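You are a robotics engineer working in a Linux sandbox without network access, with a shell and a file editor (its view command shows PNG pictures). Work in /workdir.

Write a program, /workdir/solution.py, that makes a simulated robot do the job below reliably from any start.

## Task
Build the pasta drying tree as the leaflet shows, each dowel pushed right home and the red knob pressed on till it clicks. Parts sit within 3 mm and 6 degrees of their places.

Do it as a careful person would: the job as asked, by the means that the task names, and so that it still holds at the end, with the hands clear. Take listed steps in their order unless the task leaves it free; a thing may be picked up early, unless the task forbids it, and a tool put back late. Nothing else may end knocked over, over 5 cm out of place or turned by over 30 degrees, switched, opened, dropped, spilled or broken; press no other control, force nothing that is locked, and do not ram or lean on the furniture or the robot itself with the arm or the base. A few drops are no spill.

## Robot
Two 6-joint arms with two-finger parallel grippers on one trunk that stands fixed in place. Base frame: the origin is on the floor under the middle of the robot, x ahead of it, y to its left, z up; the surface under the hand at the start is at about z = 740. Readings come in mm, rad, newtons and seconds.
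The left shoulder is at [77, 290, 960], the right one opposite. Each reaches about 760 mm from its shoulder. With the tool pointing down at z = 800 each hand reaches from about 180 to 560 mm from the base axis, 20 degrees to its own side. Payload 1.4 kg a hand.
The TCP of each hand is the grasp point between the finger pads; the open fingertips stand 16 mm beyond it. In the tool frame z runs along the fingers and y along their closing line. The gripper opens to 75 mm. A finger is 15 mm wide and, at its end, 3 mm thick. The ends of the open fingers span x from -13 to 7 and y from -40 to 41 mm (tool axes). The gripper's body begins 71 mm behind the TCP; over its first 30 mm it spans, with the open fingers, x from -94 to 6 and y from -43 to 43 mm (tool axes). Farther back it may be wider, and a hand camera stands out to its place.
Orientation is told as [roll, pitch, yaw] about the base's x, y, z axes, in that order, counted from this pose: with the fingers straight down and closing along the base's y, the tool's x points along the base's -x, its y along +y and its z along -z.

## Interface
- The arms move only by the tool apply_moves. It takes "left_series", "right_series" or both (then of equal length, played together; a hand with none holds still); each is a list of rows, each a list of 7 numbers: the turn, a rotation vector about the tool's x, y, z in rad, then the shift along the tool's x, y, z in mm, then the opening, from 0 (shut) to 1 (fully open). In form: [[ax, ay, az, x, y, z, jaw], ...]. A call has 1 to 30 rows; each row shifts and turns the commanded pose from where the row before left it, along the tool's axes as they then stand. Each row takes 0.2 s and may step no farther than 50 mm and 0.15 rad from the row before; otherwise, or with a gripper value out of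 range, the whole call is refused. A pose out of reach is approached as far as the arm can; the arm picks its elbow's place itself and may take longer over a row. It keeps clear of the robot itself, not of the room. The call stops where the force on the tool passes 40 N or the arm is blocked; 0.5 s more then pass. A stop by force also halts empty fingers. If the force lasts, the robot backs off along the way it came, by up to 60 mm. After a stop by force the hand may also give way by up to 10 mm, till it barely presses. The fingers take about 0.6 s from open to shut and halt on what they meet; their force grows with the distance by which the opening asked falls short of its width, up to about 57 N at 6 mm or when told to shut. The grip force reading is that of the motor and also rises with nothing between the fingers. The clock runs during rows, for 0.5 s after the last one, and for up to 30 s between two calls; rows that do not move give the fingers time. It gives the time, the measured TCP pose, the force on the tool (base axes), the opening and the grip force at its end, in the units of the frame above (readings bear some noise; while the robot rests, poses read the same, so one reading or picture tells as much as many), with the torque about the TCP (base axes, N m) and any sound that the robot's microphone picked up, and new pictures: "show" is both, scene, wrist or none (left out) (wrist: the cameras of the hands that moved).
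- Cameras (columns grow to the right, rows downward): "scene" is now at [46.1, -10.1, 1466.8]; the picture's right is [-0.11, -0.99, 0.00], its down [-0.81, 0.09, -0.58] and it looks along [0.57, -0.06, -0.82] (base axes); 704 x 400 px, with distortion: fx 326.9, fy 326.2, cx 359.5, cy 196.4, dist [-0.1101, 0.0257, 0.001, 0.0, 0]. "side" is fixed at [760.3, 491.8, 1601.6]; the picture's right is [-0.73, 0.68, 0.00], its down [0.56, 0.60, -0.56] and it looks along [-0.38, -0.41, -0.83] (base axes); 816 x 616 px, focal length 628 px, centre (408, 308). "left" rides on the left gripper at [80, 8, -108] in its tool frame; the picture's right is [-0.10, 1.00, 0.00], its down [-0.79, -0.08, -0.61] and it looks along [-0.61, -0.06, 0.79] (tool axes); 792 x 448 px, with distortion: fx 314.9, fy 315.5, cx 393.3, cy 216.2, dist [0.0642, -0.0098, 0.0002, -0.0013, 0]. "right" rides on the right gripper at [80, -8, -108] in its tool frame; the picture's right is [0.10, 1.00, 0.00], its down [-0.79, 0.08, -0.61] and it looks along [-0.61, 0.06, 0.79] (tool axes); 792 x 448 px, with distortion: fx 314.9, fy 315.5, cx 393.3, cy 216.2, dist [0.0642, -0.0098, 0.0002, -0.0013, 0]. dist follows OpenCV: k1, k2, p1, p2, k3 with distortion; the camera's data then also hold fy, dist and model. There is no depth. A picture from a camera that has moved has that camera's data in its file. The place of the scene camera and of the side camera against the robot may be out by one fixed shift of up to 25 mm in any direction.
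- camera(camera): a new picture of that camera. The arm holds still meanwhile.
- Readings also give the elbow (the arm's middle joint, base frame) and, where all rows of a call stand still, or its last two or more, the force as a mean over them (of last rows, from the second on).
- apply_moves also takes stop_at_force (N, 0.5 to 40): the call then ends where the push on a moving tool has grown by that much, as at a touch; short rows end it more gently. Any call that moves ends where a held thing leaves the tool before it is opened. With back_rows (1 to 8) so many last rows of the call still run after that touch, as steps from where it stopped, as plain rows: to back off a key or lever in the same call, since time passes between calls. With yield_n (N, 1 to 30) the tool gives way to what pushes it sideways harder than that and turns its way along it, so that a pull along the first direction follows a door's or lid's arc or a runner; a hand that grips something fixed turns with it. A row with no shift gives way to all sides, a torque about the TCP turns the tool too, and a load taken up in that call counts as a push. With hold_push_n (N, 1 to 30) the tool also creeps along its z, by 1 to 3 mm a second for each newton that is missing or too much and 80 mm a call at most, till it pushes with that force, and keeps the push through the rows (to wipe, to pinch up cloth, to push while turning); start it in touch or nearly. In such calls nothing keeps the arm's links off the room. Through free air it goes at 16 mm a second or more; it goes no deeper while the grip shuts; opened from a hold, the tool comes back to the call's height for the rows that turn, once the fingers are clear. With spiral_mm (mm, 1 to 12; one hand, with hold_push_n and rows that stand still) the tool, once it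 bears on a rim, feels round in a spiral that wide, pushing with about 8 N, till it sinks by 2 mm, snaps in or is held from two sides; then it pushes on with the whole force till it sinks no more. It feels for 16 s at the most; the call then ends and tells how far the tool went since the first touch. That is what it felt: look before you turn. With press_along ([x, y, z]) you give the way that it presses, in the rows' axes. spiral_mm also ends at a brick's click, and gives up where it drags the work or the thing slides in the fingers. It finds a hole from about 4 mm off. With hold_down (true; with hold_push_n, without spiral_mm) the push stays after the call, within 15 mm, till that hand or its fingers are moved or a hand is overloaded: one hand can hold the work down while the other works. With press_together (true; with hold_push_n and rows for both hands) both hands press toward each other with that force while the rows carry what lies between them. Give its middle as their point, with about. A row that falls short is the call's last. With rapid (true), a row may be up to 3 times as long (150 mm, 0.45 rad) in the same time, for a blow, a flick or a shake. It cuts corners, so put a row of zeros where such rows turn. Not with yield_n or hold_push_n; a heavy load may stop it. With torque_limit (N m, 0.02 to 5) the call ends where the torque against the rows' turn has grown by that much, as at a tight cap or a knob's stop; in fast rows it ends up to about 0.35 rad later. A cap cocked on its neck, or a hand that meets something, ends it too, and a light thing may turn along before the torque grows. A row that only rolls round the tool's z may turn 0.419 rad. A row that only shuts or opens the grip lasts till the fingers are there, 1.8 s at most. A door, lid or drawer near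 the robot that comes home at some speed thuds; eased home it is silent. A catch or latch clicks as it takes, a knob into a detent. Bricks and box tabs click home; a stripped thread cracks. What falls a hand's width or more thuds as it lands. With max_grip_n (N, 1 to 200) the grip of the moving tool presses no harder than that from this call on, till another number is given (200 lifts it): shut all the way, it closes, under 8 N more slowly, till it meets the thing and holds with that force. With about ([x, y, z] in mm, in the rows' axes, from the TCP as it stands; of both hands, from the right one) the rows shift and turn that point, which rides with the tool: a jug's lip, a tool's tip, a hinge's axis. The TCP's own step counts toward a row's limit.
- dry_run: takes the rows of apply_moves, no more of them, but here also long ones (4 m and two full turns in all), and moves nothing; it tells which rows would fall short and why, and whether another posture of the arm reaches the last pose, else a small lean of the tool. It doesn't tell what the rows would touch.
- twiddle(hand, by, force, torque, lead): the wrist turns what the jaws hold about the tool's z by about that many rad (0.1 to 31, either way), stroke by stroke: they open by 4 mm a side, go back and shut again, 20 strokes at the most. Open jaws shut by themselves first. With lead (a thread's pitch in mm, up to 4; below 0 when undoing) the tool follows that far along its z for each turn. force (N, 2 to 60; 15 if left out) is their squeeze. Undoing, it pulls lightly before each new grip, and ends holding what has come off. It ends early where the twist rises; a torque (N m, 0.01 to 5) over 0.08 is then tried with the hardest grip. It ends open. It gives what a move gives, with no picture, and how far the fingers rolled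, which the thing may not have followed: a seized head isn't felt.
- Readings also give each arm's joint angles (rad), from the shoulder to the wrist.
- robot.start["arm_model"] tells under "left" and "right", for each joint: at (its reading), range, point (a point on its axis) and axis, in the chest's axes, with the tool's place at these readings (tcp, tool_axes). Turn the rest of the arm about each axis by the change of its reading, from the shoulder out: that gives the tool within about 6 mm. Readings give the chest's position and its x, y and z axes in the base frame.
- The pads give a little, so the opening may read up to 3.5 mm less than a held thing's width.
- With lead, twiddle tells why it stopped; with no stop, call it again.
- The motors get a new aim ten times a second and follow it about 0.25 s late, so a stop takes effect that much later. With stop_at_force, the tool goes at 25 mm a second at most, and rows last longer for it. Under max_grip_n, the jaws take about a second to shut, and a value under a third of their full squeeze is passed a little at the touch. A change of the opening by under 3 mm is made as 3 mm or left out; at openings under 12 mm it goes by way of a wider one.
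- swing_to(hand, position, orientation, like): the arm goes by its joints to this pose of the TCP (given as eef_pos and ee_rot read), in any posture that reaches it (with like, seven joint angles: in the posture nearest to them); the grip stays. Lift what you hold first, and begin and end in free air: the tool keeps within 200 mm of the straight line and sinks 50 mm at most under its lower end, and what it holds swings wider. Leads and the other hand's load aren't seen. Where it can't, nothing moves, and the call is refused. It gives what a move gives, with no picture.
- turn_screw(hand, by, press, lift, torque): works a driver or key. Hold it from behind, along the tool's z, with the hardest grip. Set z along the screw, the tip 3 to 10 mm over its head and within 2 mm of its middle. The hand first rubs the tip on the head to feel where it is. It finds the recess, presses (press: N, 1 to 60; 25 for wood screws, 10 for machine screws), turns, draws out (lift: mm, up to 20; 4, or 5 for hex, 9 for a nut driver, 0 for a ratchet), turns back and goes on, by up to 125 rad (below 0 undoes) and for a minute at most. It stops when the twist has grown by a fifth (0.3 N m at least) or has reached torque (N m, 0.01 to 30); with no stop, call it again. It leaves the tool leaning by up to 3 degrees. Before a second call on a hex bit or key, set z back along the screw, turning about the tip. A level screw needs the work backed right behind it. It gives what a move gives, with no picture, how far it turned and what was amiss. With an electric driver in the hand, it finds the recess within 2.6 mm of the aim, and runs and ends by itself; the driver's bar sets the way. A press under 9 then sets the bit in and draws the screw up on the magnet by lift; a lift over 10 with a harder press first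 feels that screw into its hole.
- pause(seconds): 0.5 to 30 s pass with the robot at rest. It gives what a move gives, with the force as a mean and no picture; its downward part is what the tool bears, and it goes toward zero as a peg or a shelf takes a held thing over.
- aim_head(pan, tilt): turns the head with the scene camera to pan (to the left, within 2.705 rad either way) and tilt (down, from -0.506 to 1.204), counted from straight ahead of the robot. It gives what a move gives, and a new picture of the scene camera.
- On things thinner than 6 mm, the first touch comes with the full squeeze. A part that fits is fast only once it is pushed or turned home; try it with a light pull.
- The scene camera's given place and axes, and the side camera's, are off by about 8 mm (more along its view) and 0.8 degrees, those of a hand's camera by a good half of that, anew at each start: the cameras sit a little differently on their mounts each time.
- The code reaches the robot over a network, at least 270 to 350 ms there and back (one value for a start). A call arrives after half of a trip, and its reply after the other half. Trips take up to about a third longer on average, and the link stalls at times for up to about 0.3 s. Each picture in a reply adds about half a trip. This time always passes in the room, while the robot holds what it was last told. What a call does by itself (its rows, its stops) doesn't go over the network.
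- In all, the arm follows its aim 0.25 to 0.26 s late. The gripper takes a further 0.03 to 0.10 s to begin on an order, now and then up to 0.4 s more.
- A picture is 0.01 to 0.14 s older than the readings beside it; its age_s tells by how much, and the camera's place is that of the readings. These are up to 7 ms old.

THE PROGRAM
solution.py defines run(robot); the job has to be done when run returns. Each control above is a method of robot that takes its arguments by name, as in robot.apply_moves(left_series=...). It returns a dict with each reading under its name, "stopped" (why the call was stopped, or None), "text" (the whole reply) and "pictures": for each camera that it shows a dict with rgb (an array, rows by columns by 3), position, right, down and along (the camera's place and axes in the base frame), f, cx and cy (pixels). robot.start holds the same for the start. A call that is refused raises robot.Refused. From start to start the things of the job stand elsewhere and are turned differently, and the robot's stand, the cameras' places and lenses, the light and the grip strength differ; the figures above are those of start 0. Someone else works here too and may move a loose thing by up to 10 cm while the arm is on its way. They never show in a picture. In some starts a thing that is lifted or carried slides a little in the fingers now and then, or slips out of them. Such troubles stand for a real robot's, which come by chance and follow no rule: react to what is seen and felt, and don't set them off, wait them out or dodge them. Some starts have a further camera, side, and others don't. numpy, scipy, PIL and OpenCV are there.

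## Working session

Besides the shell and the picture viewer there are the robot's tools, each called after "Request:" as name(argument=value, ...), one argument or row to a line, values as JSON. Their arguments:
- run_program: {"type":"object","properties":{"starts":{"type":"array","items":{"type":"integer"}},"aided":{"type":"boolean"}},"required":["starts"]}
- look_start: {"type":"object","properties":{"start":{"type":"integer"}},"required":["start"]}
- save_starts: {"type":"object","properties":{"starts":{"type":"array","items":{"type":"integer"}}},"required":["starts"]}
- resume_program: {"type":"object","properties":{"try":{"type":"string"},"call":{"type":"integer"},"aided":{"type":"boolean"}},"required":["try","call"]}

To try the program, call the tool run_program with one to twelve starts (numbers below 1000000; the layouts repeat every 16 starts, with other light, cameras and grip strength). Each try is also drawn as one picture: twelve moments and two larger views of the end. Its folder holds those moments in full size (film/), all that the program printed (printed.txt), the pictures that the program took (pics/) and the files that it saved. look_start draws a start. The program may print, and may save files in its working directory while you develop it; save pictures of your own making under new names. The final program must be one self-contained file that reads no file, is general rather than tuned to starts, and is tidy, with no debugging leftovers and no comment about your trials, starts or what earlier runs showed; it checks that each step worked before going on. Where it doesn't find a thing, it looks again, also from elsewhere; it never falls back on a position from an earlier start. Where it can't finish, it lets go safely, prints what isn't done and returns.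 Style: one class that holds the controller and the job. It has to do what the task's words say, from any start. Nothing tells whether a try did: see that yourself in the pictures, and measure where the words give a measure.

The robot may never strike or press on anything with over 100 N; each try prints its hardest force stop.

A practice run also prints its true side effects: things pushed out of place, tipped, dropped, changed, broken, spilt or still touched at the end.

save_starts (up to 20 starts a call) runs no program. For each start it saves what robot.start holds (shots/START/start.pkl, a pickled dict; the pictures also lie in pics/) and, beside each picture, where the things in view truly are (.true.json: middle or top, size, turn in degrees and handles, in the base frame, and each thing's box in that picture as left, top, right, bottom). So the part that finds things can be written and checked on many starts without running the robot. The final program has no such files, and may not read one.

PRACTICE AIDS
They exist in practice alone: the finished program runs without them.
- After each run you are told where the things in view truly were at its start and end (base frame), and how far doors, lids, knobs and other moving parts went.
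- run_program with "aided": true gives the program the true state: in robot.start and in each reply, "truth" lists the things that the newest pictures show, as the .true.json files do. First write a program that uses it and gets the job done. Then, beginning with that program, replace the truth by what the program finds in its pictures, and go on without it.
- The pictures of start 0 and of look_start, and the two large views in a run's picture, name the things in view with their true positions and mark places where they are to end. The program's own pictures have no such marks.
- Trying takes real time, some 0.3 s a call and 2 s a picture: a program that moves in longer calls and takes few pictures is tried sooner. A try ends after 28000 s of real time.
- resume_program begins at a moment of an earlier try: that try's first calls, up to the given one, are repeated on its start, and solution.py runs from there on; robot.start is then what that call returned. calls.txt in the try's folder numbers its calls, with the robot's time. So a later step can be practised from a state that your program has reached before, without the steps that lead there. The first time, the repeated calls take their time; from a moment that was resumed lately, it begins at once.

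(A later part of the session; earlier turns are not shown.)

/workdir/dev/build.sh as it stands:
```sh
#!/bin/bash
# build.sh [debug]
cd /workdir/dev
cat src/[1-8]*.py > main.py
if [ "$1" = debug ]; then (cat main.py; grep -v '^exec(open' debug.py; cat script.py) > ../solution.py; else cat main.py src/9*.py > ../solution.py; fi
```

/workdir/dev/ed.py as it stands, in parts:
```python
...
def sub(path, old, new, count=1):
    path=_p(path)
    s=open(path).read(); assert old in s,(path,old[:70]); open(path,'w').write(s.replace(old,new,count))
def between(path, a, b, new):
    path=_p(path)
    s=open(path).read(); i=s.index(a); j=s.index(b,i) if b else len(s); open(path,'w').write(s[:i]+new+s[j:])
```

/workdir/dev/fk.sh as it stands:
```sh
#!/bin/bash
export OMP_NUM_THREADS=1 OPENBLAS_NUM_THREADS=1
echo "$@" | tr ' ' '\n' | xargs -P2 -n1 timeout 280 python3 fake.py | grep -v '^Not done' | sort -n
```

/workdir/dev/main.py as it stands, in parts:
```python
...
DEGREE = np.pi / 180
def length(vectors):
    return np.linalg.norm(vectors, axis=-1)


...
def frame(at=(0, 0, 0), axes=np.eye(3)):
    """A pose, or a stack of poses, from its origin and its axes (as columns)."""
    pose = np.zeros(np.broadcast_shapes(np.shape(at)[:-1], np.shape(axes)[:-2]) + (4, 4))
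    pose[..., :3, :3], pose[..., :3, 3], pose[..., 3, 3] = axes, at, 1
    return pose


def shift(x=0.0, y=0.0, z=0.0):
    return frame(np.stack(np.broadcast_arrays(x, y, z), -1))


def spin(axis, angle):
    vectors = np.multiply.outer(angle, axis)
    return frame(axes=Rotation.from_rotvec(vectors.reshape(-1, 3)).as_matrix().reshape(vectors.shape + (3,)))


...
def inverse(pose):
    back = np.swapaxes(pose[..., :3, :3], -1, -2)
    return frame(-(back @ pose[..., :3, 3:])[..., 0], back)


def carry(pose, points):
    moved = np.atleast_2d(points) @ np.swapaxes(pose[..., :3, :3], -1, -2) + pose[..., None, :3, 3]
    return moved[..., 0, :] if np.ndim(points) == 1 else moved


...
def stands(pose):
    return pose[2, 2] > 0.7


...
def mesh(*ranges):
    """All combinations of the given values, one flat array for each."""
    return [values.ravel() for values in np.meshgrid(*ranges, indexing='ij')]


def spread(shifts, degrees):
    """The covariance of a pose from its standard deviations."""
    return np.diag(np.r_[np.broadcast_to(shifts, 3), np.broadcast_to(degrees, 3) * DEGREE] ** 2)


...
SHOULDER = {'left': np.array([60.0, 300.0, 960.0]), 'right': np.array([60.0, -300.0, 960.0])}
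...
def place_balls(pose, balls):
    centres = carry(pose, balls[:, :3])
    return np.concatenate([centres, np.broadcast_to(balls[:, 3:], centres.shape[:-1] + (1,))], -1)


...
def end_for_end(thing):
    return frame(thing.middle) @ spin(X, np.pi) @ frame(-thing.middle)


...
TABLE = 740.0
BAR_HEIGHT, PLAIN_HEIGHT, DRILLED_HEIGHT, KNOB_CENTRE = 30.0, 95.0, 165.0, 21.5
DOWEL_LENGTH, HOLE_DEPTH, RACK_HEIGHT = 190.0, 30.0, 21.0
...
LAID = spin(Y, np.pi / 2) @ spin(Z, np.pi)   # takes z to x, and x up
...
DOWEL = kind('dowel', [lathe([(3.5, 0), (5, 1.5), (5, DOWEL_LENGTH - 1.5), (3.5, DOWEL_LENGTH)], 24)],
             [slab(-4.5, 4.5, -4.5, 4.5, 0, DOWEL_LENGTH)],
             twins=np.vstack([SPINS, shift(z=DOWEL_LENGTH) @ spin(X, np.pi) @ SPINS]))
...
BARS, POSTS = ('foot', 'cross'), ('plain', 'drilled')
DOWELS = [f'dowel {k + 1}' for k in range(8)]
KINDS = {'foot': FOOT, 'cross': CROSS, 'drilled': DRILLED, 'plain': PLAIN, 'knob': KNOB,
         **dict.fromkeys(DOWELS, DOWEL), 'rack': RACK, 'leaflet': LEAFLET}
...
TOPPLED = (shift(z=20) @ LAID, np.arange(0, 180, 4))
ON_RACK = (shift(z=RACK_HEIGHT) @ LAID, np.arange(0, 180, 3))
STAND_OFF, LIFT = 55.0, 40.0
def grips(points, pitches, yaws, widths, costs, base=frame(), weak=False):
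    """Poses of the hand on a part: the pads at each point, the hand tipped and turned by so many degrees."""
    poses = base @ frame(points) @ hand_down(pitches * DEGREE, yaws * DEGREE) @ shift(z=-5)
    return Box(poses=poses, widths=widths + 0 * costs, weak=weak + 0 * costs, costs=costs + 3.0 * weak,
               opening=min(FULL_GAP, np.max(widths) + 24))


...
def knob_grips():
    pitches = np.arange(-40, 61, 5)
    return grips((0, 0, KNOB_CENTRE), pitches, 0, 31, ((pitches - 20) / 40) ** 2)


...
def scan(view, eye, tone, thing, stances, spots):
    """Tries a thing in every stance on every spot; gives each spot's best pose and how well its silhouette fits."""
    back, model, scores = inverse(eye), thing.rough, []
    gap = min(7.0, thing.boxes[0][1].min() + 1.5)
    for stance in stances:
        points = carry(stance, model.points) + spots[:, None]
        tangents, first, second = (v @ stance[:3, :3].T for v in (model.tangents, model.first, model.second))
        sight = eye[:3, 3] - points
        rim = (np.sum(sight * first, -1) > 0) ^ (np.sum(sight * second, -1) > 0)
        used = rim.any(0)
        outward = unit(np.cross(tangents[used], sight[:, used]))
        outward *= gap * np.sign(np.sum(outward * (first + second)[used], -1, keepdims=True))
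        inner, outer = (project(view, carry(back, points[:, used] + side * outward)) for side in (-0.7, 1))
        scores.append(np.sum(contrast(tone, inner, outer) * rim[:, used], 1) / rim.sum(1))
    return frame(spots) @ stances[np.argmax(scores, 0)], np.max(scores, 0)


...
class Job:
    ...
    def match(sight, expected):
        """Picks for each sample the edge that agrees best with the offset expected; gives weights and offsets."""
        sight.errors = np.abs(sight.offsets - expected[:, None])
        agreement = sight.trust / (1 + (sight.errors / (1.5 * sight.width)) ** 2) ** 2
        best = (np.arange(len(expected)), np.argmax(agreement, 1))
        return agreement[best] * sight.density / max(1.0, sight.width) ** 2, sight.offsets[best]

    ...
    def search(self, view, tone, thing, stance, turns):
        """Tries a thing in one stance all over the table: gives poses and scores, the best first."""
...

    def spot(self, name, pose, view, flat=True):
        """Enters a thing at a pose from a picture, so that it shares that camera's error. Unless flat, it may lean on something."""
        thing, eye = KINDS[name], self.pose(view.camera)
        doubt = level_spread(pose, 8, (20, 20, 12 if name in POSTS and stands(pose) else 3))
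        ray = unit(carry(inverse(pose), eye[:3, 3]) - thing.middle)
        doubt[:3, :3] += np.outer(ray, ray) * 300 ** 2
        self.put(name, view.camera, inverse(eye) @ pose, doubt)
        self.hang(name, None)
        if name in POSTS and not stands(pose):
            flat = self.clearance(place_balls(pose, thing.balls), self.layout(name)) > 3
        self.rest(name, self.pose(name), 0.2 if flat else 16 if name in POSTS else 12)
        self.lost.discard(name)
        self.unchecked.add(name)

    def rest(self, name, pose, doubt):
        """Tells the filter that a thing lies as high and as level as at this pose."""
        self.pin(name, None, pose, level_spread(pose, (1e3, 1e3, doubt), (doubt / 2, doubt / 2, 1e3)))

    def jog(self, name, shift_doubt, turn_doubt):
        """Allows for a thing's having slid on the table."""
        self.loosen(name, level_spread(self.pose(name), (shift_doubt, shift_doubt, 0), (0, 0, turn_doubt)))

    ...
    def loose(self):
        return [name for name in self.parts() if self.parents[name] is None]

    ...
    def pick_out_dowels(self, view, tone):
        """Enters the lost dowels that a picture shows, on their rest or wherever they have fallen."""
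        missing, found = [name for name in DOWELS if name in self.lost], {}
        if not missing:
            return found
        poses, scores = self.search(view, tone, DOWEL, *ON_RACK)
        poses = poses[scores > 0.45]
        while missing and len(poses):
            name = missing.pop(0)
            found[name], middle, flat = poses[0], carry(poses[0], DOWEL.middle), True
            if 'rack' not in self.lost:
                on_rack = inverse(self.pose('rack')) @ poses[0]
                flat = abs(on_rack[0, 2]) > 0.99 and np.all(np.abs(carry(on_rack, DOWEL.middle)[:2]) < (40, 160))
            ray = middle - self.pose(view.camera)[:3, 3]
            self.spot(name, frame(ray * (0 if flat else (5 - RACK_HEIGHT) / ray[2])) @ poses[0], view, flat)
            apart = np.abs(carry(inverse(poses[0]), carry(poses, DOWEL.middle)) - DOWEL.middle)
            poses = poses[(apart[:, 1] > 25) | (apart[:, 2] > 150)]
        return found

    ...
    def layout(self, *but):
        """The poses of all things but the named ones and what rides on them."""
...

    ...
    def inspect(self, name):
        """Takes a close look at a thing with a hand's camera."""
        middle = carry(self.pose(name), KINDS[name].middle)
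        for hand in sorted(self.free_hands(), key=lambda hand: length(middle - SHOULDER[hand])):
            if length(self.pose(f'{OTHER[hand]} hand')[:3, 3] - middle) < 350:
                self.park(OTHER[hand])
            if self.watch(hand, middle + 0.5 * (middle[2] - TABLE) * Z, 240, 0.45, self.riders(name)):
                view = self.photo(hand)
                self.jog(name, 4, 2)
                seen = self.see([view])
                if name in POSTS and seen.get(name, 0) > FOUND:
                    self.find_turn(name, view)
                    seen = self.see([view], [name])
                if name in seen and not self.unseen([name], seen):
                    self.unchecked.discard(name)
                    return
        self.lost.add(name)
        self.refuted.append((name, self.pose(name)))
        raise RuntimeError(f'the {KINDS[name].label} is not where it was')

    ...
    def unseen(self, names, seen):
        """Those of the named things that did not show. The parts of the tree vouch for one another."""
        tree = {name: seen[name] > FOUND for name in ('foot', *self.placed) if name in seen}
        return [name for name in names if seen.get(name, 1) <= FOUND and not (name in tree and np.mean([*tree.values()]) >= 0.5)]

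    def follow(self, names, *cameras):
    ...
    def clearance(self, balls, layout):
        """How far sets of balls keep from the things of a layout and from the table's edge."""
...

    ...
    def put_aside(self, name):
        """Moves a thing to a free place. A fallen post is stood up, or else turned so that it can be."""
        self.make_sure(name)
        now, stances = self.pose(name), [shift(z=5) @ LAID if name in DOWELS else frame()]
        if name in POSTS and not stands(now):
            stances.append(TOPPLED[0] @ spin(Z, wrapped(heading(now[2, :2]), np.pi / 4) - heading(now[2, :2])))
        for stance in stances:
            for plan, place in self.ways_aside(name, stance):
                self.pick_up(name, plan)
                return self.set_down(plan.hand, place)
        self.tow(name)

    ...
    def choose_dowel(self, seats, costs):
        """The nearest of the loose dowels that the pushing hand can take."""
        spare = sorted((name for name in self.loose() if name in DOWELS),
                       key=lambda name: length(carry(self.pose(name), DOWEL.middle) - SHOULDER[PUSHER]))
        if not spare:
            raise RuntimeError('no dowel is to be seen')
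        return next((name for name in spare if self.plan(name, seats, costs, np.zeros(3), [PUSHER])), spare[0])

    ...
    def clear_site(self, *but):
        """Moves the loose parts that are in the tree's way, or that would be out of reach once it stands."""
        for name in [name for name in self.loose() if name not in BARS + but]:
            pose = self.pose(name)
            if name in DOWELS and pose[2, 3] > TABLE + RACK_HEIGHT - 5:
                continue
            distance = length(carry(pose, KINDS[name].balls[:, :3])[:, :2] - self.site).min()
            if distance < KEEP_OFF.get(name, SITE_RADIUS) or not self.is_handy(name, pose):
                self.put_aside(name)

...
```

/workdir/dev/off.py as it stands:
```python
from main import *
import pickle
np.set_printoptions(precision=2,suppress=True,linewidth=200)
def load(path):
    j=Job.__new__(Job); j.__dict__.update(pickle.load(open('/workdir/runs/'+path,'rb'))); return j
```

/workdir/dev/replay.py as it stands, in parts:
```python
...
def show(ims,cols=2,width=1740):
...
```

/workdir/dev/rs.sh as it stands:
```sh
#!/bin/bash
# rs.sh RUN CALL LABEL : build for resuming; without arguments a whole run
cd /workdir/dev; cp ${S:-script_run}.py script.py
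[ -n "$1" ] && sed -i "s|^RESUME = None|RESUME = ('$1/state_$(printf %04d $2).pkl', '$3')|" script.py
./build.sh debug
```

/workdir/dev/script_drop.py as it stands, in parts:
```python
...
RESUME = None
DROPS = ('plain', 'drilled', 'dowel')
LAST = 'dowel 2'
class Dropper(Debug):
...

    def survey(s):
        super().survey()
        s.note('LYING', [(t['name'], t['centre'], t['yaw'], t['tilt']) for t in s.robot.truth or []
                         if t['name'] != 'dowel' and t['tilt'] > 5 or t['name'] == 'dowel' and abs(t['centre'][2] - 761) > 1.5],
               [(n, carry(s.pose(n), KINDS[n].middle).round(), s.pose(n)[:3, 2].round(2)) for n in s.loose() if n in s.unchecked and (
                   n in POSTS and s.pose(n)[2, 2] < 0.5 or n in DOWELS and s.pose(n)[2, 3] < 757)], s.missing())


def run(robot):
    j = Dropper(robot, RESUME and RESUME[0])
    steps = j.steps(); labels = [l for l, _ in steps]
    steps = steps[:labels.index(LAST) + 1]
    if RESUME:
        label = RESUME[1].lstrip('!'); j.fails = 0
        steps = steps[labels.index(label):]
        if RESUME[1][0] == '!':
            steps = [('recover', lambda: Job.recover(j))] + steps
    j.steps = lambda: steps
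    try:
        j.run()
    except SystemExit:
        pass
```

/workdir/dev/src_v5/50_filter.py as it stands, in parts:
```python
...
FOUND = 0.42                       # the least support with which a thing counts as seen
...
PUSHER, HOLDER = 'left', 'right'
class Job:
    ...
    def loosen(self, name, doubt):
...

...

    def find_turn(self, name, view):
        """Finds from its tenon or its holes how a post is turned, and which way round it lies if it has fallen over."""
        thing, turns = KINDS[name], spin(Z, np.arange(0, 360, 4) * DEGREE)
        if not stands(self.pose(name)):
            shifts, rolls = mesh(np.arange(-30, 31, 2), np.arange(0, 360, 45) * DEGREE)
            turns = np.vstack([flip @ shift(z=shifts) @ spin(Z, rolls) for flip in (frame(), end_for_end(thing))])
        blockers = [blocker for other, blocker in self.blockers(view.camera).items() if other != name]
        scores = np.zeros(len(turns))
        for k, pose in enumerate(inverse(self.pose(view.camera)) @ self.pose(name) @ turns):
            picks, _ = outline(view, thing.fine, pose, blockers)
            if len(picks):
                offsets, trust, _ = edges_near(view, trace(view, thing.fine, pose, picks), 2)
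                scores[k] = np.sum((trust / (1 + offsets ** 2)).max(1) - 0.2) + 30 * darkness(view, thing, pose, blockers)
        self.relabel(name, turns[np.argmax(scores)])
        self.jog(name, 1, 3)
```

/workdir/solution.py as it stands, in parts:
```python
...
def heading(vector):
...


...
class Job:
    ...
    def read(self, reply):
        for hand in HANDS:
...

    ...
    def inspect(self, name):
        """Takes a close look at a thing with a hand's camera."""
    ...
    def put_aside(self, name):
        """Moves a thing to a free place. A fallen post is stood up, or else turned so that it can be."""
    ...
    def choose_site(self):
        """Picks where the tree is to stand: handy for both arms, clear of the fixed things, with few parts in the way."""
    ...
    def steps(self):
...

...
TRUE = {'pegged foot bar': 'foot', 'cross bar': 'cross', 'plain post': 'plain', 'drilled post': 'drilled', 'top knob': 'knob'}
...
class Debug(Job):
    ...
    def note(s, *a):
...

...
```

```bash
cd /workdir/runs; for s in 1 5 8 13; do echo == $s; grep -E 'FAIL|TOW|GRIP|DROP|LYING' 040_start$s/notes.txt | cut -c1-330 | tail -n 14; done; python3 - <<'E'
import cv2,glob,numpy as np
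ims=[]
for s in (1,2,5,8,111,7):
    f=sorted(glob.glob(f'/workdir/runs/040_start{s}/pics/*scene.png'))
    im=cv2.imread(f[-1])[40:330,100:620]; cv2.putText(im,str(s),(5,16),0,.6,(0,255,255),2); ims.append(im)
cv2.imwrite('/tmp/s.png',np.vstack([np.hstack(ims[:3]),np.hstack(ims[3:])]))
E
```

```text
== 1
[307 597s] TOW dowel 4
[307 597s] FAIL dowel 1 RuntimeError('no hand reaches the dowel') tow:1582 < tow:2008 < put_aside:1555 < clear_site:1824 < add_dowel:1795
[309 611s] LYING [('dowel', [419.0, 109.0, 745.0], -165.0, 123)] [('dowel 4', array([423., 106., 743.]), array([ 0.97,  0.23, -0.03]))] []
[314 629s] TOW dowel 4
[314 629s] FAIL dowel 1 RuntimeError('no hand reaches the dowel') tow:1582 < tow:2008 < put_aside:1555 < clear_site:1824 < add_dowel:1795
[316 642s] LYING [('dowel', [419.0, 109.0, 745.0], -165.0, 123)] [('dowel 4', array([423., 106., 743.]), array([ 0.97,  0.23, -0.03]))] []
[321 660s] TOW dowel 4
[321 660s] FAIL dowel 1 RuntimeError('no hand reaches the dowel') tow:1582 < tow:2008 < put_aside:1555 < clear_site:1824 < add_dowel:1795
[323 674s] LYING [('dowel', [419.0, 109.0, 745.0], -165.0, 123)] [('dowel 4', array([423., 106., 743.]), array([ 0.97,  0.23, -0.03]))] []
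[328 692s] TOW dowel 4
[328 692s] FAIL dowel 1 RuntimeError('no hand reaches the dowel') tow:1582 < tow:2008 < put_aside:1555 < clear_site:1824 < add_dowel:1795
[330 705s] LYING [('dowel', [419.0, 109.0, 745.0], -165.0, 123)] [('dowel 4', array([423., 106., 743.]), array([ 0.97,  0.23, -0.02]))] []
[335 723s] TOW dowel 4
[335 723s] FAIL dowel 1 RuntimeError('no hand reaches the dowel') tow:1582 < tow:2008 < put_aside:1555 < clear_site:1824 < add_dowel:1795
== 5
[214 392s] GRIP drilled right p60 [  4.   0. 160.] cost 0.8
[229 420s] GRIP drilled right p68 [ 3.  3. 55.] cost 1.1
[241 440s] GRIP dowel 2 left p25@127 cost 6.0
[252 464s] DROP dowel [371. 102. 916.] 0.0
[252 464s] FAIL dowel 1 RuntimeError('test drop') travel:2110 < bring:1711 < mount:1719 < add_dowel:1800
[261 488s] LYING [('dowel', [375.0, 118.0, 765.0], -79.0, 26)] [('dowel 2', array([394., 115., 740.]), array([-0.29,  0.96, -0.01]))] []
[266 506s] GRIP drilled right p68 [ 3.  3. 55.] cost 1.0
[278 525s] GRIP dowel 5 left p25@127 cost 5.8
[322 599s] GRIP drilled right p68 [-0.  5. 70.] cost 0.5
[335 624s] GRIP dowel 3 left p25@127 cost 5.7
[387 714s] LYING [('dowel', [421.0, 135.0, 745.0], -50.0, 73), ('dowel', [439.0, 14.0, 908.0], -120.0, 15), ('dowel', [375.0, 22.0, 923.0], -74.0, 15)] [] []
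[393 753s] FAIL clearing the hands RuntimeError('the dowel is not where it was') inspect:1352 < recover:1897 < <lambda>:2035
[393 753s] FAIL clearing the hands RuntimeError('the dowel is not where it was') inspect:1352 < recover:1897 < <lambda>:2035 < g:2026 < finish:1913
[396 769s] LYING [('dowel', [421.0, 135.0, 745.0], -50.0, 73), ('dowel', [439.0, 14.0, 908.0], -120.0, 15), ('dowel', [375.0, 22.0, 923.0], -74.0, 15)] [('dowel 2', array([392., 172., 744.]), array([-0.63,  0.78, -0.01]))] []
== 8
[146 321s] GRIP plain right p64 [ 4. -0. 65.] cost 2.5
[148 329s] FAIL the plain post RuntimeError('the plain post is not where it was') confirm:1392 < take_hold:1450 < take_hold:2045 < pick_up:1489 < fetch:1600 < bring:1709 < mount:1719
[151 339s] LYING [('plain post', [287.0, -137.0, 760.0], -32.0, 90)] [('plain', array([ 340., -148.,  786.]), array([0.78, 0.62, 0.11]))] []
[156 356s] GRIP plain right p64 [ 4. -0. 65.] cost 2.6
[159 362s] FAIL the plain post RuntimeError('the plain post is not where it was') confirm:1392 < take_hold:1450 < take_hold:2045 < pick_up:1489 < fetch:1600 < bring:1709 < mount:1719
[162 371s] LYING [('plain post', [287.0, -137.0, 760.0], -32.0, 90)] [('plain', array([ 474., -168.,  761.]), array([-0.49,  0.87,  0.04]))] []
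[168 389s] GRIP plain right p88 [-4.  4. 23.] cost 5.8
[177 408s] FAIL the plain post RuntimeError('the fingers missed the plain post') take_hold:1460 < take_hold:2045 < pick_up:1489 < put_aside:1553 < fetch:1602 < bring:1709 < mount:1719
[183 424s] LYING [('plain post', [287.0, -137.0, 760.0], -32.0, 90)] [('plain', array([ 469., -162.,  760.]), array([-0.59,  0.81, -0.  ]))] []
[189 441s] TOW plain
[189 441s] FAIL the plain post RuntimeError('no hand reaches the plain post') tow:1582 < tow:2008 < put_aside:1555 < fetch:1602 < bring:1709 < mount:1719 < add_part:1854
[192 467s] LYING [('plain post', [287.0, -137.0, 760.0], -32.0, 90)] [('plain', array([ 296., -171.,  760.]), array([-1.  , -0.07,  0.  ]))] []
[197 485s] GRIP plain left p88 [ 4. -4. 79.] cost 5.6
[204 510s] FAIL the plain post RuntimeError('the plain post is not where it was') confirm:1392 < take_hold:1452 < take_hold:2045 < pick_up:1489 < put_aside:1553 < fetch:1602 < bring:1709
== 13
[322 675s] GRIP dowel 5 left p40@138 cost 4.7
[333 698s] DROP dowel [326. 331. 843.] 0.0
[333 698s] FAIL dowel 1 RuntimeError('test drop') travel:2110 < bring:1711 < mount:1719 < add_dowel:1800
[344 726s] LYING [] [('dowel 5', array([302., 410., 746.]), array([-0.08,  1.  , -0.  ]))] []
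[348 735s] GRIP drilled right p68 [ 3.  3. 55.] cost 1.1
[360 755s] GRIP dowel 6 left p40@138 cost 9.5
[389 805s] GRIP dowel 6 left p50@139 cost 3.1
[428 868s] GRIP drilled right p68 [-0.  5. 70.] cost 0.5
[439 892s] GRIP dowel 5 left p25@177 cost 5.9
[441 896s] FAIL dowel 2 RuntimeError('the dowel is not where it was') confirm:1392 < take_hold:1450 < take_hold:2045 < pick_up:1489 < fetch:1600 < bring:1709 < mount:1719
[448 916s] LYING [('dowel', [439.0, 18.0, 908.0], 58.0, 10)] [('dowel 5', array([303., 410., 743.]), array([-0.09,  0.99,  0.03]))] []
[452 927s] GRIP drilled right p68 [-0.  5. 70.] cost 0.5
[461 942s] GRIP dowel 5 left p50@179 cost 4.9
[521 1059s] LYING [('dowel', [371.0, 33.0, 922.0], 103.0, 69), ('dowel', [434.0, 23.0, 907.0], 59.0, 10)] [] []
```

View /tmp/s.png

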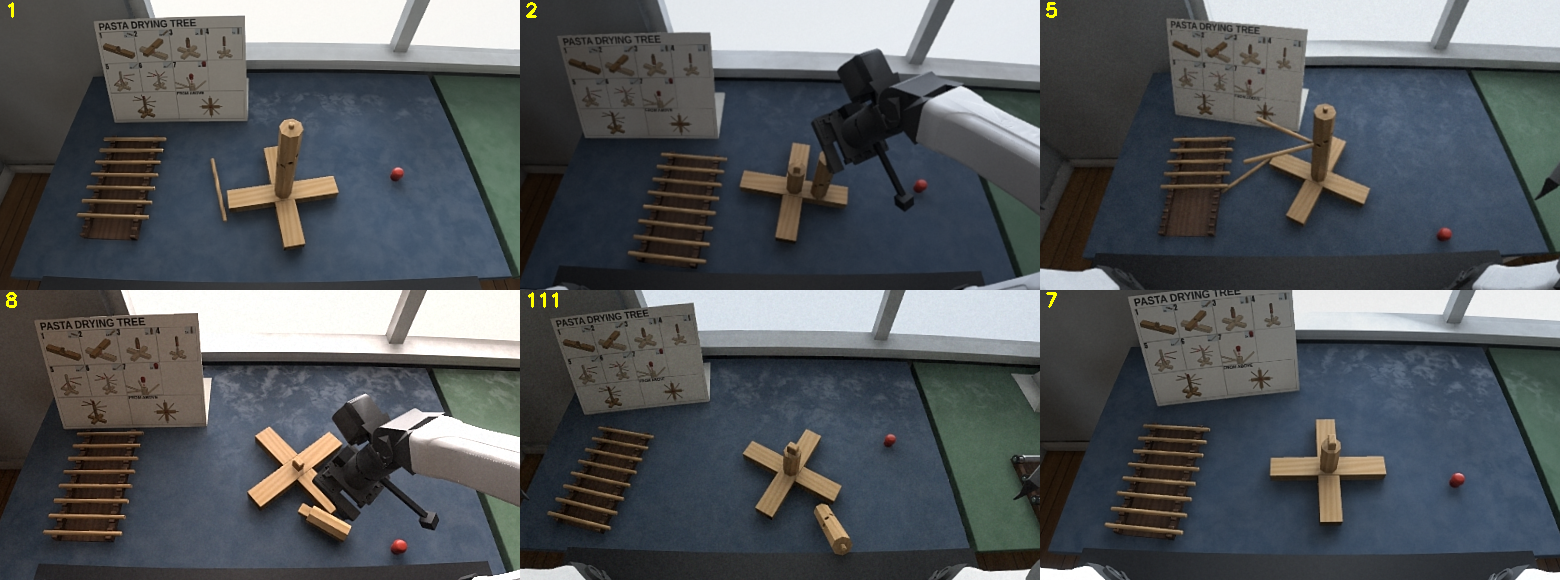

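```bash
cd /workdir/dev; cat replay.py multi.py; awk '/DROP/{f=1} f' ../runs/040_start8/notes.txt | head -40 | cut -c1-220; ls ../runs/040_start8/*.pkl | xargs -n1 basename | tr '\n' ' ' | cut -c600-
```

```text
"""replay.py RUN CALL[_k] ... : redoes a look with the present code and draws it to /tmp/m.png"""
import sys,glob,time
from off import *
class Re(Job):
    def fit(s,sights):
        super().fit(sights)
        for x in sights:
            if len(x.picks): x.hits=(x.trust/(1+(x.errors/2)**4)).max(1)>0.25
    def support(s,name,sights):
        v=s.sup[name]=super().support(name,sights); s.first.setdefault(name,[Box(view=x.view,pixels=x.line.pixels,hits=x.hits) for x in sights]); s.final[name]=[Box(view=x.view,pixels=x.line.pixels,hits=x.hits) for x in sights]; return v
def unpack(v):
    v=Box(**v); v.image=cv2.imdecode(v.image,1).astype(np.float32)
    red,_,blue=np.moveaxis(np.log(v.image+15),-1,0); v.tone=red-blue+0.5*np.minimum(blue,4.3); return v
def get(run,call):
    call=str(call); n,k=(call.split('_')+['1'])[:2]
    d=pickle.load(open(glob.glob(f'/workdir/runs/{run}/see_{int(n):04d}_{k}.pkl')[0],'rb'))
    j=Re.__new__(Re); j.__dict__.update(d['state']); j.sup={}; j.drawn=[]; j.first={}; j.final={}
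    return j,[unpack(v) for v in d['views']],d['names'],d['truth']
def draw(j,views,z=2):
    out=[]
    for view in views:
        im=cv2.resize(np.clip(view.image,0,255).astype(np.uint8),None,fx=z,fy=z,interpolation=cv2.INTER_CUBIC)
        for xs in j.final.values():
            for x in xs:
                if x.view is view:
                    for p,hit in zip(x.pixels,x.hits):
                        cv2.circle(im,tuple(int(v) for v in np.round(((p+0.5)*z-0.5)*16)),14,(0,255,0) if hit else (255,0,255),-1,cv2.LINE_AA,4)
        out.append(im if view.camera=='scene' else im[::-1,::-1])
    return out
def show(ims,cols=2,width=1740):
    w=width//cols; h=int(w*448/792); W=np.zeros((h*((len(ims)+cols-1)//cols),w*cols,3),np.uint8)
    for k,im in enumerate(ims): W[h*(k//cols):h*(k//cols+1),w*(k%cols):w*(k%cols+1)]=cv2.resize(np.ascontiguousarray(im),(w,h),interpolation=cv2.INTER_AREA)
    cv2.imwrite('/tmp/m.png',W[...,::-1])
def misses(j):
    return ' | '.join(f"{n} {j.miss(n,(JOINS[n].base if n in JOINS else 'drilled'),j.seats[n])[:3].round(1)}" for n in j.seats if n in j.things())
if __name__=='__main__':
    ims=[]
    for call in sys.argv[2:]:
        j,views,names,truth=get(sys.argv[1],call); t=time.time()
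        seen=j.see(views,names)
        print(call,f'{time.time()-t:.1f}s',' '.join(f'{n.replace("dowel ","d")}={100*v:.0f}' for n,v in sorted(j.sup.items())))
        ims+=draw(j,views)
    show(ims,2 if len(ims)>1 else 1,1740 if len(ims)>1 else 1400)
"""multi.py RUN:CALL ... : like replay, over several runs"""
from replay import *
ims=[]
for a in sys.argv[1:]:
    run,call=a.split(':'); j,views,names,truth=get(run,call)
    seen=j.see(views,names)
    print(a,' '.join(f'{n.replace("dowel ","d")}={100*v:.0f}' for n,v in sorted(j.sup.items())))
    ims+=draw(j,views)
show(ims,2 if len(ims)>1 else 1,1740 if len(ims)>1 else 1400)
[124 245s] DROP plain [305.   6. 875.] 0.0
[124 245s] FAIL the plain post RuntimeError('test drop') travel:2110 < bring:1711 < mount:1719 < add_part:1854
[124 245s] CHECKPOINT failed
[129 258s] see s cross=95 d1=100 d2=100 d3=97 d4=99 d5=97 d6=100 d7=97 d8=97 drilled=90 foot=71 knob=100  0.7s
[129 258s] see s plain=92  0.2s
[129 258s] LYING [('plain post', [281.0, -43.0, 760.0], -84.0, 90)] [('plain', array([266., -51., 758.]), array([1.  , 0.09, 0.01]))] []
[131 266s] see r cross=100 d3=100 foot=87 plain=73  0.5s
[131 266s] see r plain=95  0.2s
[132 266s] see s cross=100 d1=100 d2=100 d3=95 d4=100 d5=97 d6=100 d7=98 d8=97 foot=90 knob=89 plain=100  2.7s
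[134 274s] see r cross=100 d2=68 d3=75 d5=88 d6=90 d7=80 d8=91 foot=91 plain=88  1.1s
[134 274s] TOW plain
[136 289s] see r cross=100 foot=71 plain=93  1.1s
[138 292s] see r cross=100 foot=62 plain=100  1.4s
[142 306s] true [{'name': 'plain post', 'centre': [287.0, -137.0, 760.0], 'size': [40.0, 40.0, 121.0], 'yaw': -32.0, 'tilt': 90, 'foot_top_z': [740.0, 780.0]}]
[144 313s] see s cross=24 d1=100 d2=100 d3=98 d4=99 d5=97 d6=97 d7=97 d8=97 drilled=91 foot=48 knob=90 MISSED cross 3.7s
[144 313s] see s plain=57  0.3s
[144 313s] LYING [('plain post', [287.0, -137.0, 760.0], -32.0, 90)] [('plain', array([ 339., -148.,  787.]), array([0.78, 0.62, 0.11]))] []
[146 321s] see r cross=5 d1=64 d2=85 d3=65 d5=80 d6=85 d7=81 d8=92 drilled=59 foot=41 plain=54 MISSED foot cross 4.0s
[146 321s] see r plain=59  0.4s
[146 321s] GRIP plain right p64 [ 4. -0. 65.] cost 2.5
[148 329s] see r cross=40 drilled=62 foot=17 plain=34 MISSED foot cross plain 1.0s
[148 329s] see r plain=43  0.3s
[148 329s] FAIL the plain post RuntimeError('the plain post is not where it was') confirm:1392 < take_hold:1450 < take_hold:2045 < pick_up:1489 < fetch:1600 < bring:1709 < mount:1719
[148 329s] CHECKPOINT failed
[151 339s] see s cross=29 d1=100 d2=100 d3=98 d4=99 d5=97 d6=100 d7=97 d8=97 drilled=86 foot=43 knob=95 MISSED cross 3.7s
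[151 339s] see s plain=73  0.7s
[151 339s] LYING [('plain post', [287.0, -137.0, 760.0], -32.0, 90)] [('plain', array([ 340., -148.,  786.]), array([0.78, 0.62, 0.11]))] []
[153 347s] see r cross=5 d1=80 d2=84 d3=76 d4=77 d5=73 d6=88 d7=77 d8=88 drilled=57 foot=37 plain=55 MISSED foot cross 1.3s
[153 347s] see r plain=50  0.2s
[154 347s] see s cross=13 d1=100 d2=100 d3=97 d4=100 d5=100 d6=93 d7=97 d8=97 foot=44 knob=80 plain=45 MISSED cross 3.5s
[156 356s] see r cross=12 d2=69 d3=94 d5=80 d6=95 d7=82 d8=96 foot=51 plain=22 MISSED cross plain 0.8s
[156 356s] GRIP plain right p64 [ 4. -0. 65.] cost 2.6
[159 362s] see r cross=24 drilled=64 foot=17 plain=40 MISSED foot cross plain 0.6s
[159 362s] see r plain=48  0.5s
[159 362s] FAIL the plain post RuntimeError('the plain post is not where it was') confirm:1392 < take_hold:1450 < take_hold:2045 < pick_up:1489 < fetch:1600 < bring:1709 < mount:1719
[159 362s] CHECKPOINT failed
[162 371s] see s cross=23 d1=100 d2=100 d3=97 d4=100 d5=100 d6=95 d7=97 d8=97 drilled=86 foot=57 knob=95 MISSED cross 1.2s
[162 371s] see s plain=64  0.3s
[162 371s] LYING [('plain post', [287.0, -137.0, 760.0], -32.0, 90)] [('plain', array([ 474., -168.,  761.]), array([-0.49,  0.87,  0.04]))] []
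[165 381s] see r cross=12 drilled=75 foot=32 plain=55 MISSED foot cross 1.8s
1.pkl see_0103_1.pkl see_0104_1.pkl see_0108_1.pkl see_0108_2.pkl see_0112_1.pkl see_0114_1.pkl see_0122_1.pkl see_0129_1.pkl see_0129_2.pkl see_0131_1.pkl see_0131_2.pkl see_0132_1.pkl see_0134_1.pkl see_0136_1.pkl see_0138_1.pkl see_0144_1.pkl see_0144_2.pkl see_0146_1.pkl see_0146_2.pkl see_0148_1.pkl see_0148_2.pkl see_0151_1.pkl see_0151_2.pkl see_0153_1.pkl see_0153_2.pkl see_0154_1.pkl see_0156_1.pkl see_0159_1.pkl see_0159_2.pkl see_0162_1.pkl see_0162_2.pkl see_0165_1.pkl see_0165_2.pkl see_0166_1.pkl see_0168_1.pkl see_0170_1.pkl see_0172_1.pkl see_0183_1.pkl see_0186_1.pkl see_0186_2.pkl see_0187_1.pkl see_0189_1.pkl see_0192_1.pkl see_0192_2.pkl see_0194_1.pkl see_0194_2.pkl see_0195_1.pkl see_0197_1.pkl see_0202_1.pkl see_0204_1.pkl see_0204_2.pkl state_0000.pkl state_0010.pkl state_0059.pkl state_0103.pkl state_0124.pkl state_0148.pkl state_0159.pkl state_0177.pkl state_0189.pkl state_0204.pkl 
```

```bash
cd /workdir/runs; cat > /tmp/treesup.py <<'E'
import glob,re,numpy as np
out=[]
for f in sorted(glob.glob('/workdir/runs/0[34]*/notes.txt')):
    placed=['foot']
    for l in open(f):
        m=re.search(r'DONE the (cross|plain|drilled)\S* \S+ True',l)
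        if m: placed.append(m[1])
        m=re.match(r'\[(\d+) \S+ see (\w+) ',l)
        if m and len(placed)>1:
            d={k:int(v) for k,v in re.findall(r'(\w+)=(\d+)',l)}
            t={k:d[k] for k in placed if k in d}
            if len(t)>1 or 'foot' in t: out.append((np.mean(list(t.values())),f.split('/')[3],m[1],m[2],t))
print(len(out))
for cam in ('s','hand'):
    o=sorted([x for x in out if (x[3]=='s')==(cam=='s') and x[1]!='040_start8'],key=lambda x:x[0])
    print(cam,len(o),np.percentile([x[0] for x in o],[0,1,5,25,50]))
    for x in o[:14]: print('  ',x)
E
python3 /tmp/treesup.py
```

```text
2197
s 177 [59.   64.66 76.   87.   92.  ]
   (np.float64(59.0), '037_start24', '120', 's', {'foot': 97, 'cross': 21})
   (np.float64(62.0), '037_start31', '141', 's', {'foot': 81, 'cross': 43})
   (np.float64(65.5), '037_start15', '141', 's', {'foot': 97, 'cross': 34})
   (np.float64(72.5), '037_start25', '188', 's', {'foot': 49, 'cross': 96})
   (np.float64(72.75), '040_start13', '343', 's', {'foot': 52, 'cross': 96, 'plain': 79, 'drilled': 64})
   (np.float64(75.33333333333333), '037_start15', '185', 's', {'foot': 98, 'cross': 31, 'plain': 97})
   (np.float64(75.5), '040_start13', '342', 's', {'foot': 48, 'cross': 98, 'plain': 92, 'drilled': 64})
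   (np.float64(76.0), '037_start4', '311', 's', {'foot': 50, 'cross': 99, 'plain': 87, 'drilled': 68})
   (np.float64(76.0), '037_start4', '882', 's', {'foot': 91, 'cross': 51, 'plain': 96, 'drilled': 66})
   (np.float64(76.0), '040_start10', '340', 's', {'foot': 42, 'cross': 98, 'plain': 80, 'drilled': 84})
   (np.float64(77.0), '040_start111', '170', 's', {'foot': 100, 'cross': 54})
   (np.float64(78.0), '037_start15', '781', 's', {'foot': 96, 'cross': 35, 'plain': 92, 'drilled': 89})
   (np.float64(78.0), '037_start25', '223', 's', {'foot': 39, 'cross': 99, 'plain': 96})
   (np.float64(78.25), '037_start15', '783', 's', {'foot': 96, 'cross': 33, 'plain': 93, 'drilled': 91})
hand 1990 [33.5        70.5        90.70416667 96.5        98.33333333]
   (np.float64(33.5), '040_start10', '160', 'lr', {'foot': 36, 'cross': 31})
   (np.float64(40.5), '037_start24', '128', 'r', {'foot': 3, 'cross': 78})
   (np.float64(57.666666666666664), '040_start2', '224', 'r', {'foot': 96, 'cross': 64, 'plain': 13})
   (np.float64(58.333333333333336), '040_start2', '208', 'r', {'foot': 95, 'cross': 53, 'plain': 27})
   (np.float64(64.0), '040_start2', '237', 'r', {'foot': 96, 'cross': 75, 'plain': 21})
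   (np.float64(65.0), '037_start24', '216', 'lr', {'foot': 50, 'cross': 80})
   (np.float64(66.66666666666667), '040_start2', '197', 'r', {'foot': 12, 'cross': 88, 'plain': 100})
   (np.float64(68.0), '040_start2', '205', 'r', {'foot': 31, 'cross': 86, 'plain': 87})
   (np.float64(70.5), '037_start4', '178', 'lr', {'foot': 41, 'cross': 100})
   (np.float64(70.5), '037_start4', '181', 'lr', {'foot': 41, 'cross': 100})
   (np.float64(70.5), '037_start4', '181', 'lr', {'foot': 41, 'cross': 100})
   (np.float64(70.5), '037_start4', '184', 'lr', {'foot': 41, 'cross': 100})
   (np.float64(70.5), '037_start4', '184', 'lr', {'foot': 41, 'cross': 100})
   (np.float64(70.5), '037_start4', '187', 'lr', {'foot': 41, 'cross': 100})
```

```bash
cd /workdir/dev; cat ed.py; cat off.py | head -30; cat > /tmp/e1.py <<'E'
import sys; sys.path.insert(0,'/workdir/dev')
from ed import *
sub('70','''        """Those of the named things that did not show. The parts of the tree vouch for one another."""
        tree = {name: seen[name] > FOUND for name in ('foot', *self.placed) if name in seen}
        return [name for name in names if seen.get(name, 1) <= FOUND and not (name in tree and np.mean([*tree.values()]) >= 0.5)]
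''','''        """Those of the named things that did not show. The parts of the tree are judged as one."""
        tree = {name: seen[name] for name in ('foot', *self.placed) if name in seen}
        return [name for name in names if (np.mean([*tree.values()]) if name in tree else seen.get(name, 1)) <= FOUND]
''')
sub('55','''    def spot(self, name, pose, view, flat=True):
        """Enters a thing at a pose from a picture, so that it shares that camera's error. Unless flat, it may lean on something."""
''','''    def spot(self, name, pose, view, fallen=False):
        """Enters a thing at a pose from a picture, so that it shares that camera's error. A fallen one may lean on another."""
''')
sub('55','''        if name in POSTS and not stands(pose):
            flat = self.clearance(place_balls(pose, thing.balls), self.layout(name)) > 3
        self.rest(name, self.pose(name), 0.2 if flat else 16 if name in POSTS else 12)
''','''        leans = (fallen or name in self.dropped) and self.clearance(place_balls(pose, thing.balls), self.layout(name)) < 6
        self.rest(name, self.pose(name), 15 if leans else 0.2)
''')
sub('55','''    def jog(self, name, shift_doubt, turn_doubt):''','''    def bed(self, name):
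        """Tells the filter that a thing touches the table, unless it was seen to lie on something else."""
        pose = self.pose(name)
        height = carry(pose, KINDS[name].fine.points)[:, 2].min() - TABLE
        if height < 10:
            self.loosen(name, spread(abs(height), 0))
            self.rest(name, shift(z=-height) @ pose, 0.3)

    def jog(self, name, shift_doubt, turn_doubt):''')
sub('55','''            found[name], middle, flat = poses[0], carry(poses[0], DOWEL.middle), True
''','''            found[name], middle, fallen = poses[0], carry(poses[0], DOWEL.middle), False
''')
sub('55','''                flat = abs(on_rack[0, 2]) > 0.99 and np.all(np.abs(carry(on_rack, DOWEL.middle)[:2]) < (40, 160))
''','''                fallen = abs(on_rack[0, 2]) < 0.99 or np.any(np.abs(carry(on_rack, DOWEL.middle)[:2]) > (40, 160))
''')
sub('55','''frame(ray * (0 if flat else (5 - RACK_HEIGHT) / ray[2])) @ poses[0], view, flat)''','''frame(fallen * ray * (5 - RACK_HEIGHT) / ray[2]) @ poses[0], view, fallen)''')
between('50','    def find_turn(self, name, view):','        blockers = [blocker for other','''    def likenesses(self, name):
        """The turns of a part that cannot be told apart from afar: a post's sides and ends, the ways a knob may lie."""
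        pose, ball = self.pose(name), shift(z=KNOB_CENTRE)
        if name == 'knob':
            rolled = spin(Z, np.arange(0, 360, 6) * DEGREE) @ frame(axes=ROLLED[:3, :3])
            return inverse(pose) @ frame((pose @ ball)[:3, 3]) @ np.vstack([frame()[None], rolled]) @ inverse(ball)
        if name not in POSTS:
            return frame()[None]
        if stands(pose):
            return spin(Z, np.arange(0, 360, 4) * DEGREE)
        shifts, rolls = mesh(np.arange(-30, 31, 2), np.arange(0, 360, 45) * DEGREE)
        return np.vstack([flip @ shift(z=shifts) @ spin(Z, rolls) for flip in (frame(), end_for_end(KINDS[name]))])

    def find_turn(self, name, view):
        """Finds from its finer edges and its holes how a part is turned."""
        thing, turns = KINDS[name], self.likenesses(name)
''')
sub('70','''                if name in POSTS and seen.get(name, 0) > FOUND:
                    self.find_turn(name, view)
''','''                if name in (*POSTS, *self.dropped) and seen.get(name, 0) > FOUND:
                    self.find_turn(name, view)
                    self.bed(name)
''')
sub('30','''ON_RACK = (''','''ROLLED = shift(z=12.4) @ spin(Y, -8.4 * DEGREE) @ LAID   # the knob on its side
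ON_RACK = (''')
sub('30','''    pitches = np.arange(-40, 61, 5)
    return grips((0, 0, KNOB_CENTRE), pitches, 0, 31, ((pitches - 20) / 40) ** 2)''','''    pitches = np.arange(-100, 101, 5)
    return grips((0, 0, KNOB_CENTRE), pitches, 0, 31, ((pitches - 20) / 40) ** 2, weak=np.abs(pitches - 10) > 50)''')
sub('75','''A fallen post is stood up, or else turned so that it can be.''','''A fallen post or knob is stood up, or else turned so that it can be.''')
sub('75','''        for stance in stances:
''','''        if name == 'knob' and not stands(now):
            stances.append(ROLLED)
        for stance in stances:
''')
sub('85','''            if name in DOWELS and pose[2, 3] > TABLE + RACK_HEIGHT - 5:''','''            if name in DOWELS and name not in self.dropped and pose[2, 3] > TABLE + RACK_HEIGHT - 5:''')
sub('80','''        """The nearest of the loose dowels that the pushing hand can take."""
        spare = sorted((name for name in self.loose() if name in DOWELS),
                       key=lambda name: length(carry(self.pose(name), DOWEL.middle) - SHOULDER[PUSHER]))''','''        """A loose dowel that the pushing hand can take: one that has fallen, or else the nearest."""
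        spare = sorted((name for name in self.loose() if name in DOWELS),
                       key=lambda name: (name not in self.dropped, length(carry(self.pose(name), DOWEL.middle) - SHOULDER[PUSHER])))''')
E
python3 /tmp/e1.py; ./build.sh debug; grep -n "find_turn" -A14 src/50_filter.py | head -30
```

```text
import glob
def _p(path):
    return (glob.glob(f'/workdir/dev/src/{path}*.py') or ['/workdir/dev/'+path])[0]
def sub(path, old, new, count=1):
    path=_p(path)
    s=open(path).read(); assert old in s,(path,old[:70]); open(path,'w').write(s.replace(old,new,count))
def between(path, a, b, new):
    path=_p(path)
    s=open(path).read(); i=s.index(a); j=s.index(b,i) if b else len(s); open(path,'w').write(s[:i]+new+s[j:])
from main import *
import pickle
np.set_printoptions(precision=2,suppress=True,linewidth=200)
def load(path):
    j=Job.__new__(Job); j.__dict__.update(pickle.load(open('/workdir/runs/'+path,'rb'))); return j
320:    def find_turn(self, name, view):
321-        """Finds from its finer edges and its holes how a part is turned."""
322-        thing, turns = KINDS[name], self.likenesses(name)
323-        blockers = [blocker for other, blocker in self.blockers(view.camera).items() if other != name]
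324-        scores = np.zeros(len(turns))
325-        for k, pose in enumerate(inverse(self.pose(view.camera)) @ self.pose(name) @ turns):
326-            picks, _ = outline(view, thing.fine, pose, blockers)
327-            if len(picks):
328-                offsets, trust, _ = edges_near(view, trace(view, thing.fine, pose, picks), 2)
329-                scores[k] = np.sum((trust / (1 + offsets ** 2)).max(1) - 0.2) + 30 * darkness(view, thing, pose, blockers)
330-        self.relabel(name, turns[np.argmax(scores)])
331-        self.jog(name, 1, 3)
332-
```

```bash
cd /workdir/dev; python3 - <<'E'
s=open('script_drop.py').read()
s=s.replace("DROPS = ('plain', 'drilled', 'dowel')","DROPS = ('knob', 'cross', 'foot')")
s=s.replace("if n in s.unchecked and (\n                   n in POSTS and s.pose(n)[2, 2] < 0.5 or n in DOWELS and s.pose(n)[2, 3] < 757)]","if n in s.dropped]")
s=s.replace("    def survey(s):","""    def inspect(s, name):
        super().inspect(name)
        if name in s.dropped:
            s.note('INSPECTED', name, carry(s.pose(name), KINDS[name].middle).round(), s.pose(name)[:3, 2].round(2), f'{np.degrees(heading(s.pose(name)[:3, 2])):.0f}',
                   [(t['centre'], t['yaw'], t['tilt']) for t in s.robot.truth or [] if TRUE.get(t['name']) == name])

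    def shake(s):
        if 'knob' not in s.__dict__.get('drops', []):
            s.choose_site()
            s.put_aside('knob')

    def survey(s):""")
s=s.replace("steps = steps[:labels.index(LAST) + 1]","steps = steps[:1] + [('shake', j.shake)] + steps[1:5] + steps[-1:]; labels = [l for l, _ in steps]")
open('script_drop2.py','w').write(s)
E
S=script_drop2 ./rs.sh; python3 -c "import ast;ast.parse(open('/workdir/solution.py').read())"; ./fk.sh 2 15
```

```text
2 [400. -60.] 11s knob:rp15c1.1 foot:lp14c0.4 cross:rp0c2.0 plain:rp16c0.3 drilled:rp24c0.3 Tp68 Tp68 d1:lp25@137c9.4 d1:lp50@139c3.1 Tp68 d2:lp25@127c5.7 Tp68 d3:lp30@128c5.6 Tp68 d4:lp35@128c5.6 Tp68 d5:lp35@128c5.5 Tp68 d6:lp40@128c5.4 Tp68 d7:lp40@128c5.5 Tp68 d8:lp45@119c5.4 knob:rp35c0.2
15 [400. -60.] 19s plain:rp16c0.3 knob:rp5c0.3 foot:rp30c1.4 cross:lp20c1.9 plain:rp8c0.4 drilled:rp24c1.1 Tp68 Tp68 Tp68 Tp68 d1:lp30@128c4.8 Tp68 d2:lp40@138c4.1 Tp68 d3:lp50@129c3.9 Tp68 d4:lp50@129c4.0 Tp68 d5:lp50@129c4.1 Tp68 d6:lp50@129c4.2 Tp68 d7:lp50@129c4.2 Tp68 d8:lp50@129c4.2 knob:rp35c0.2
```

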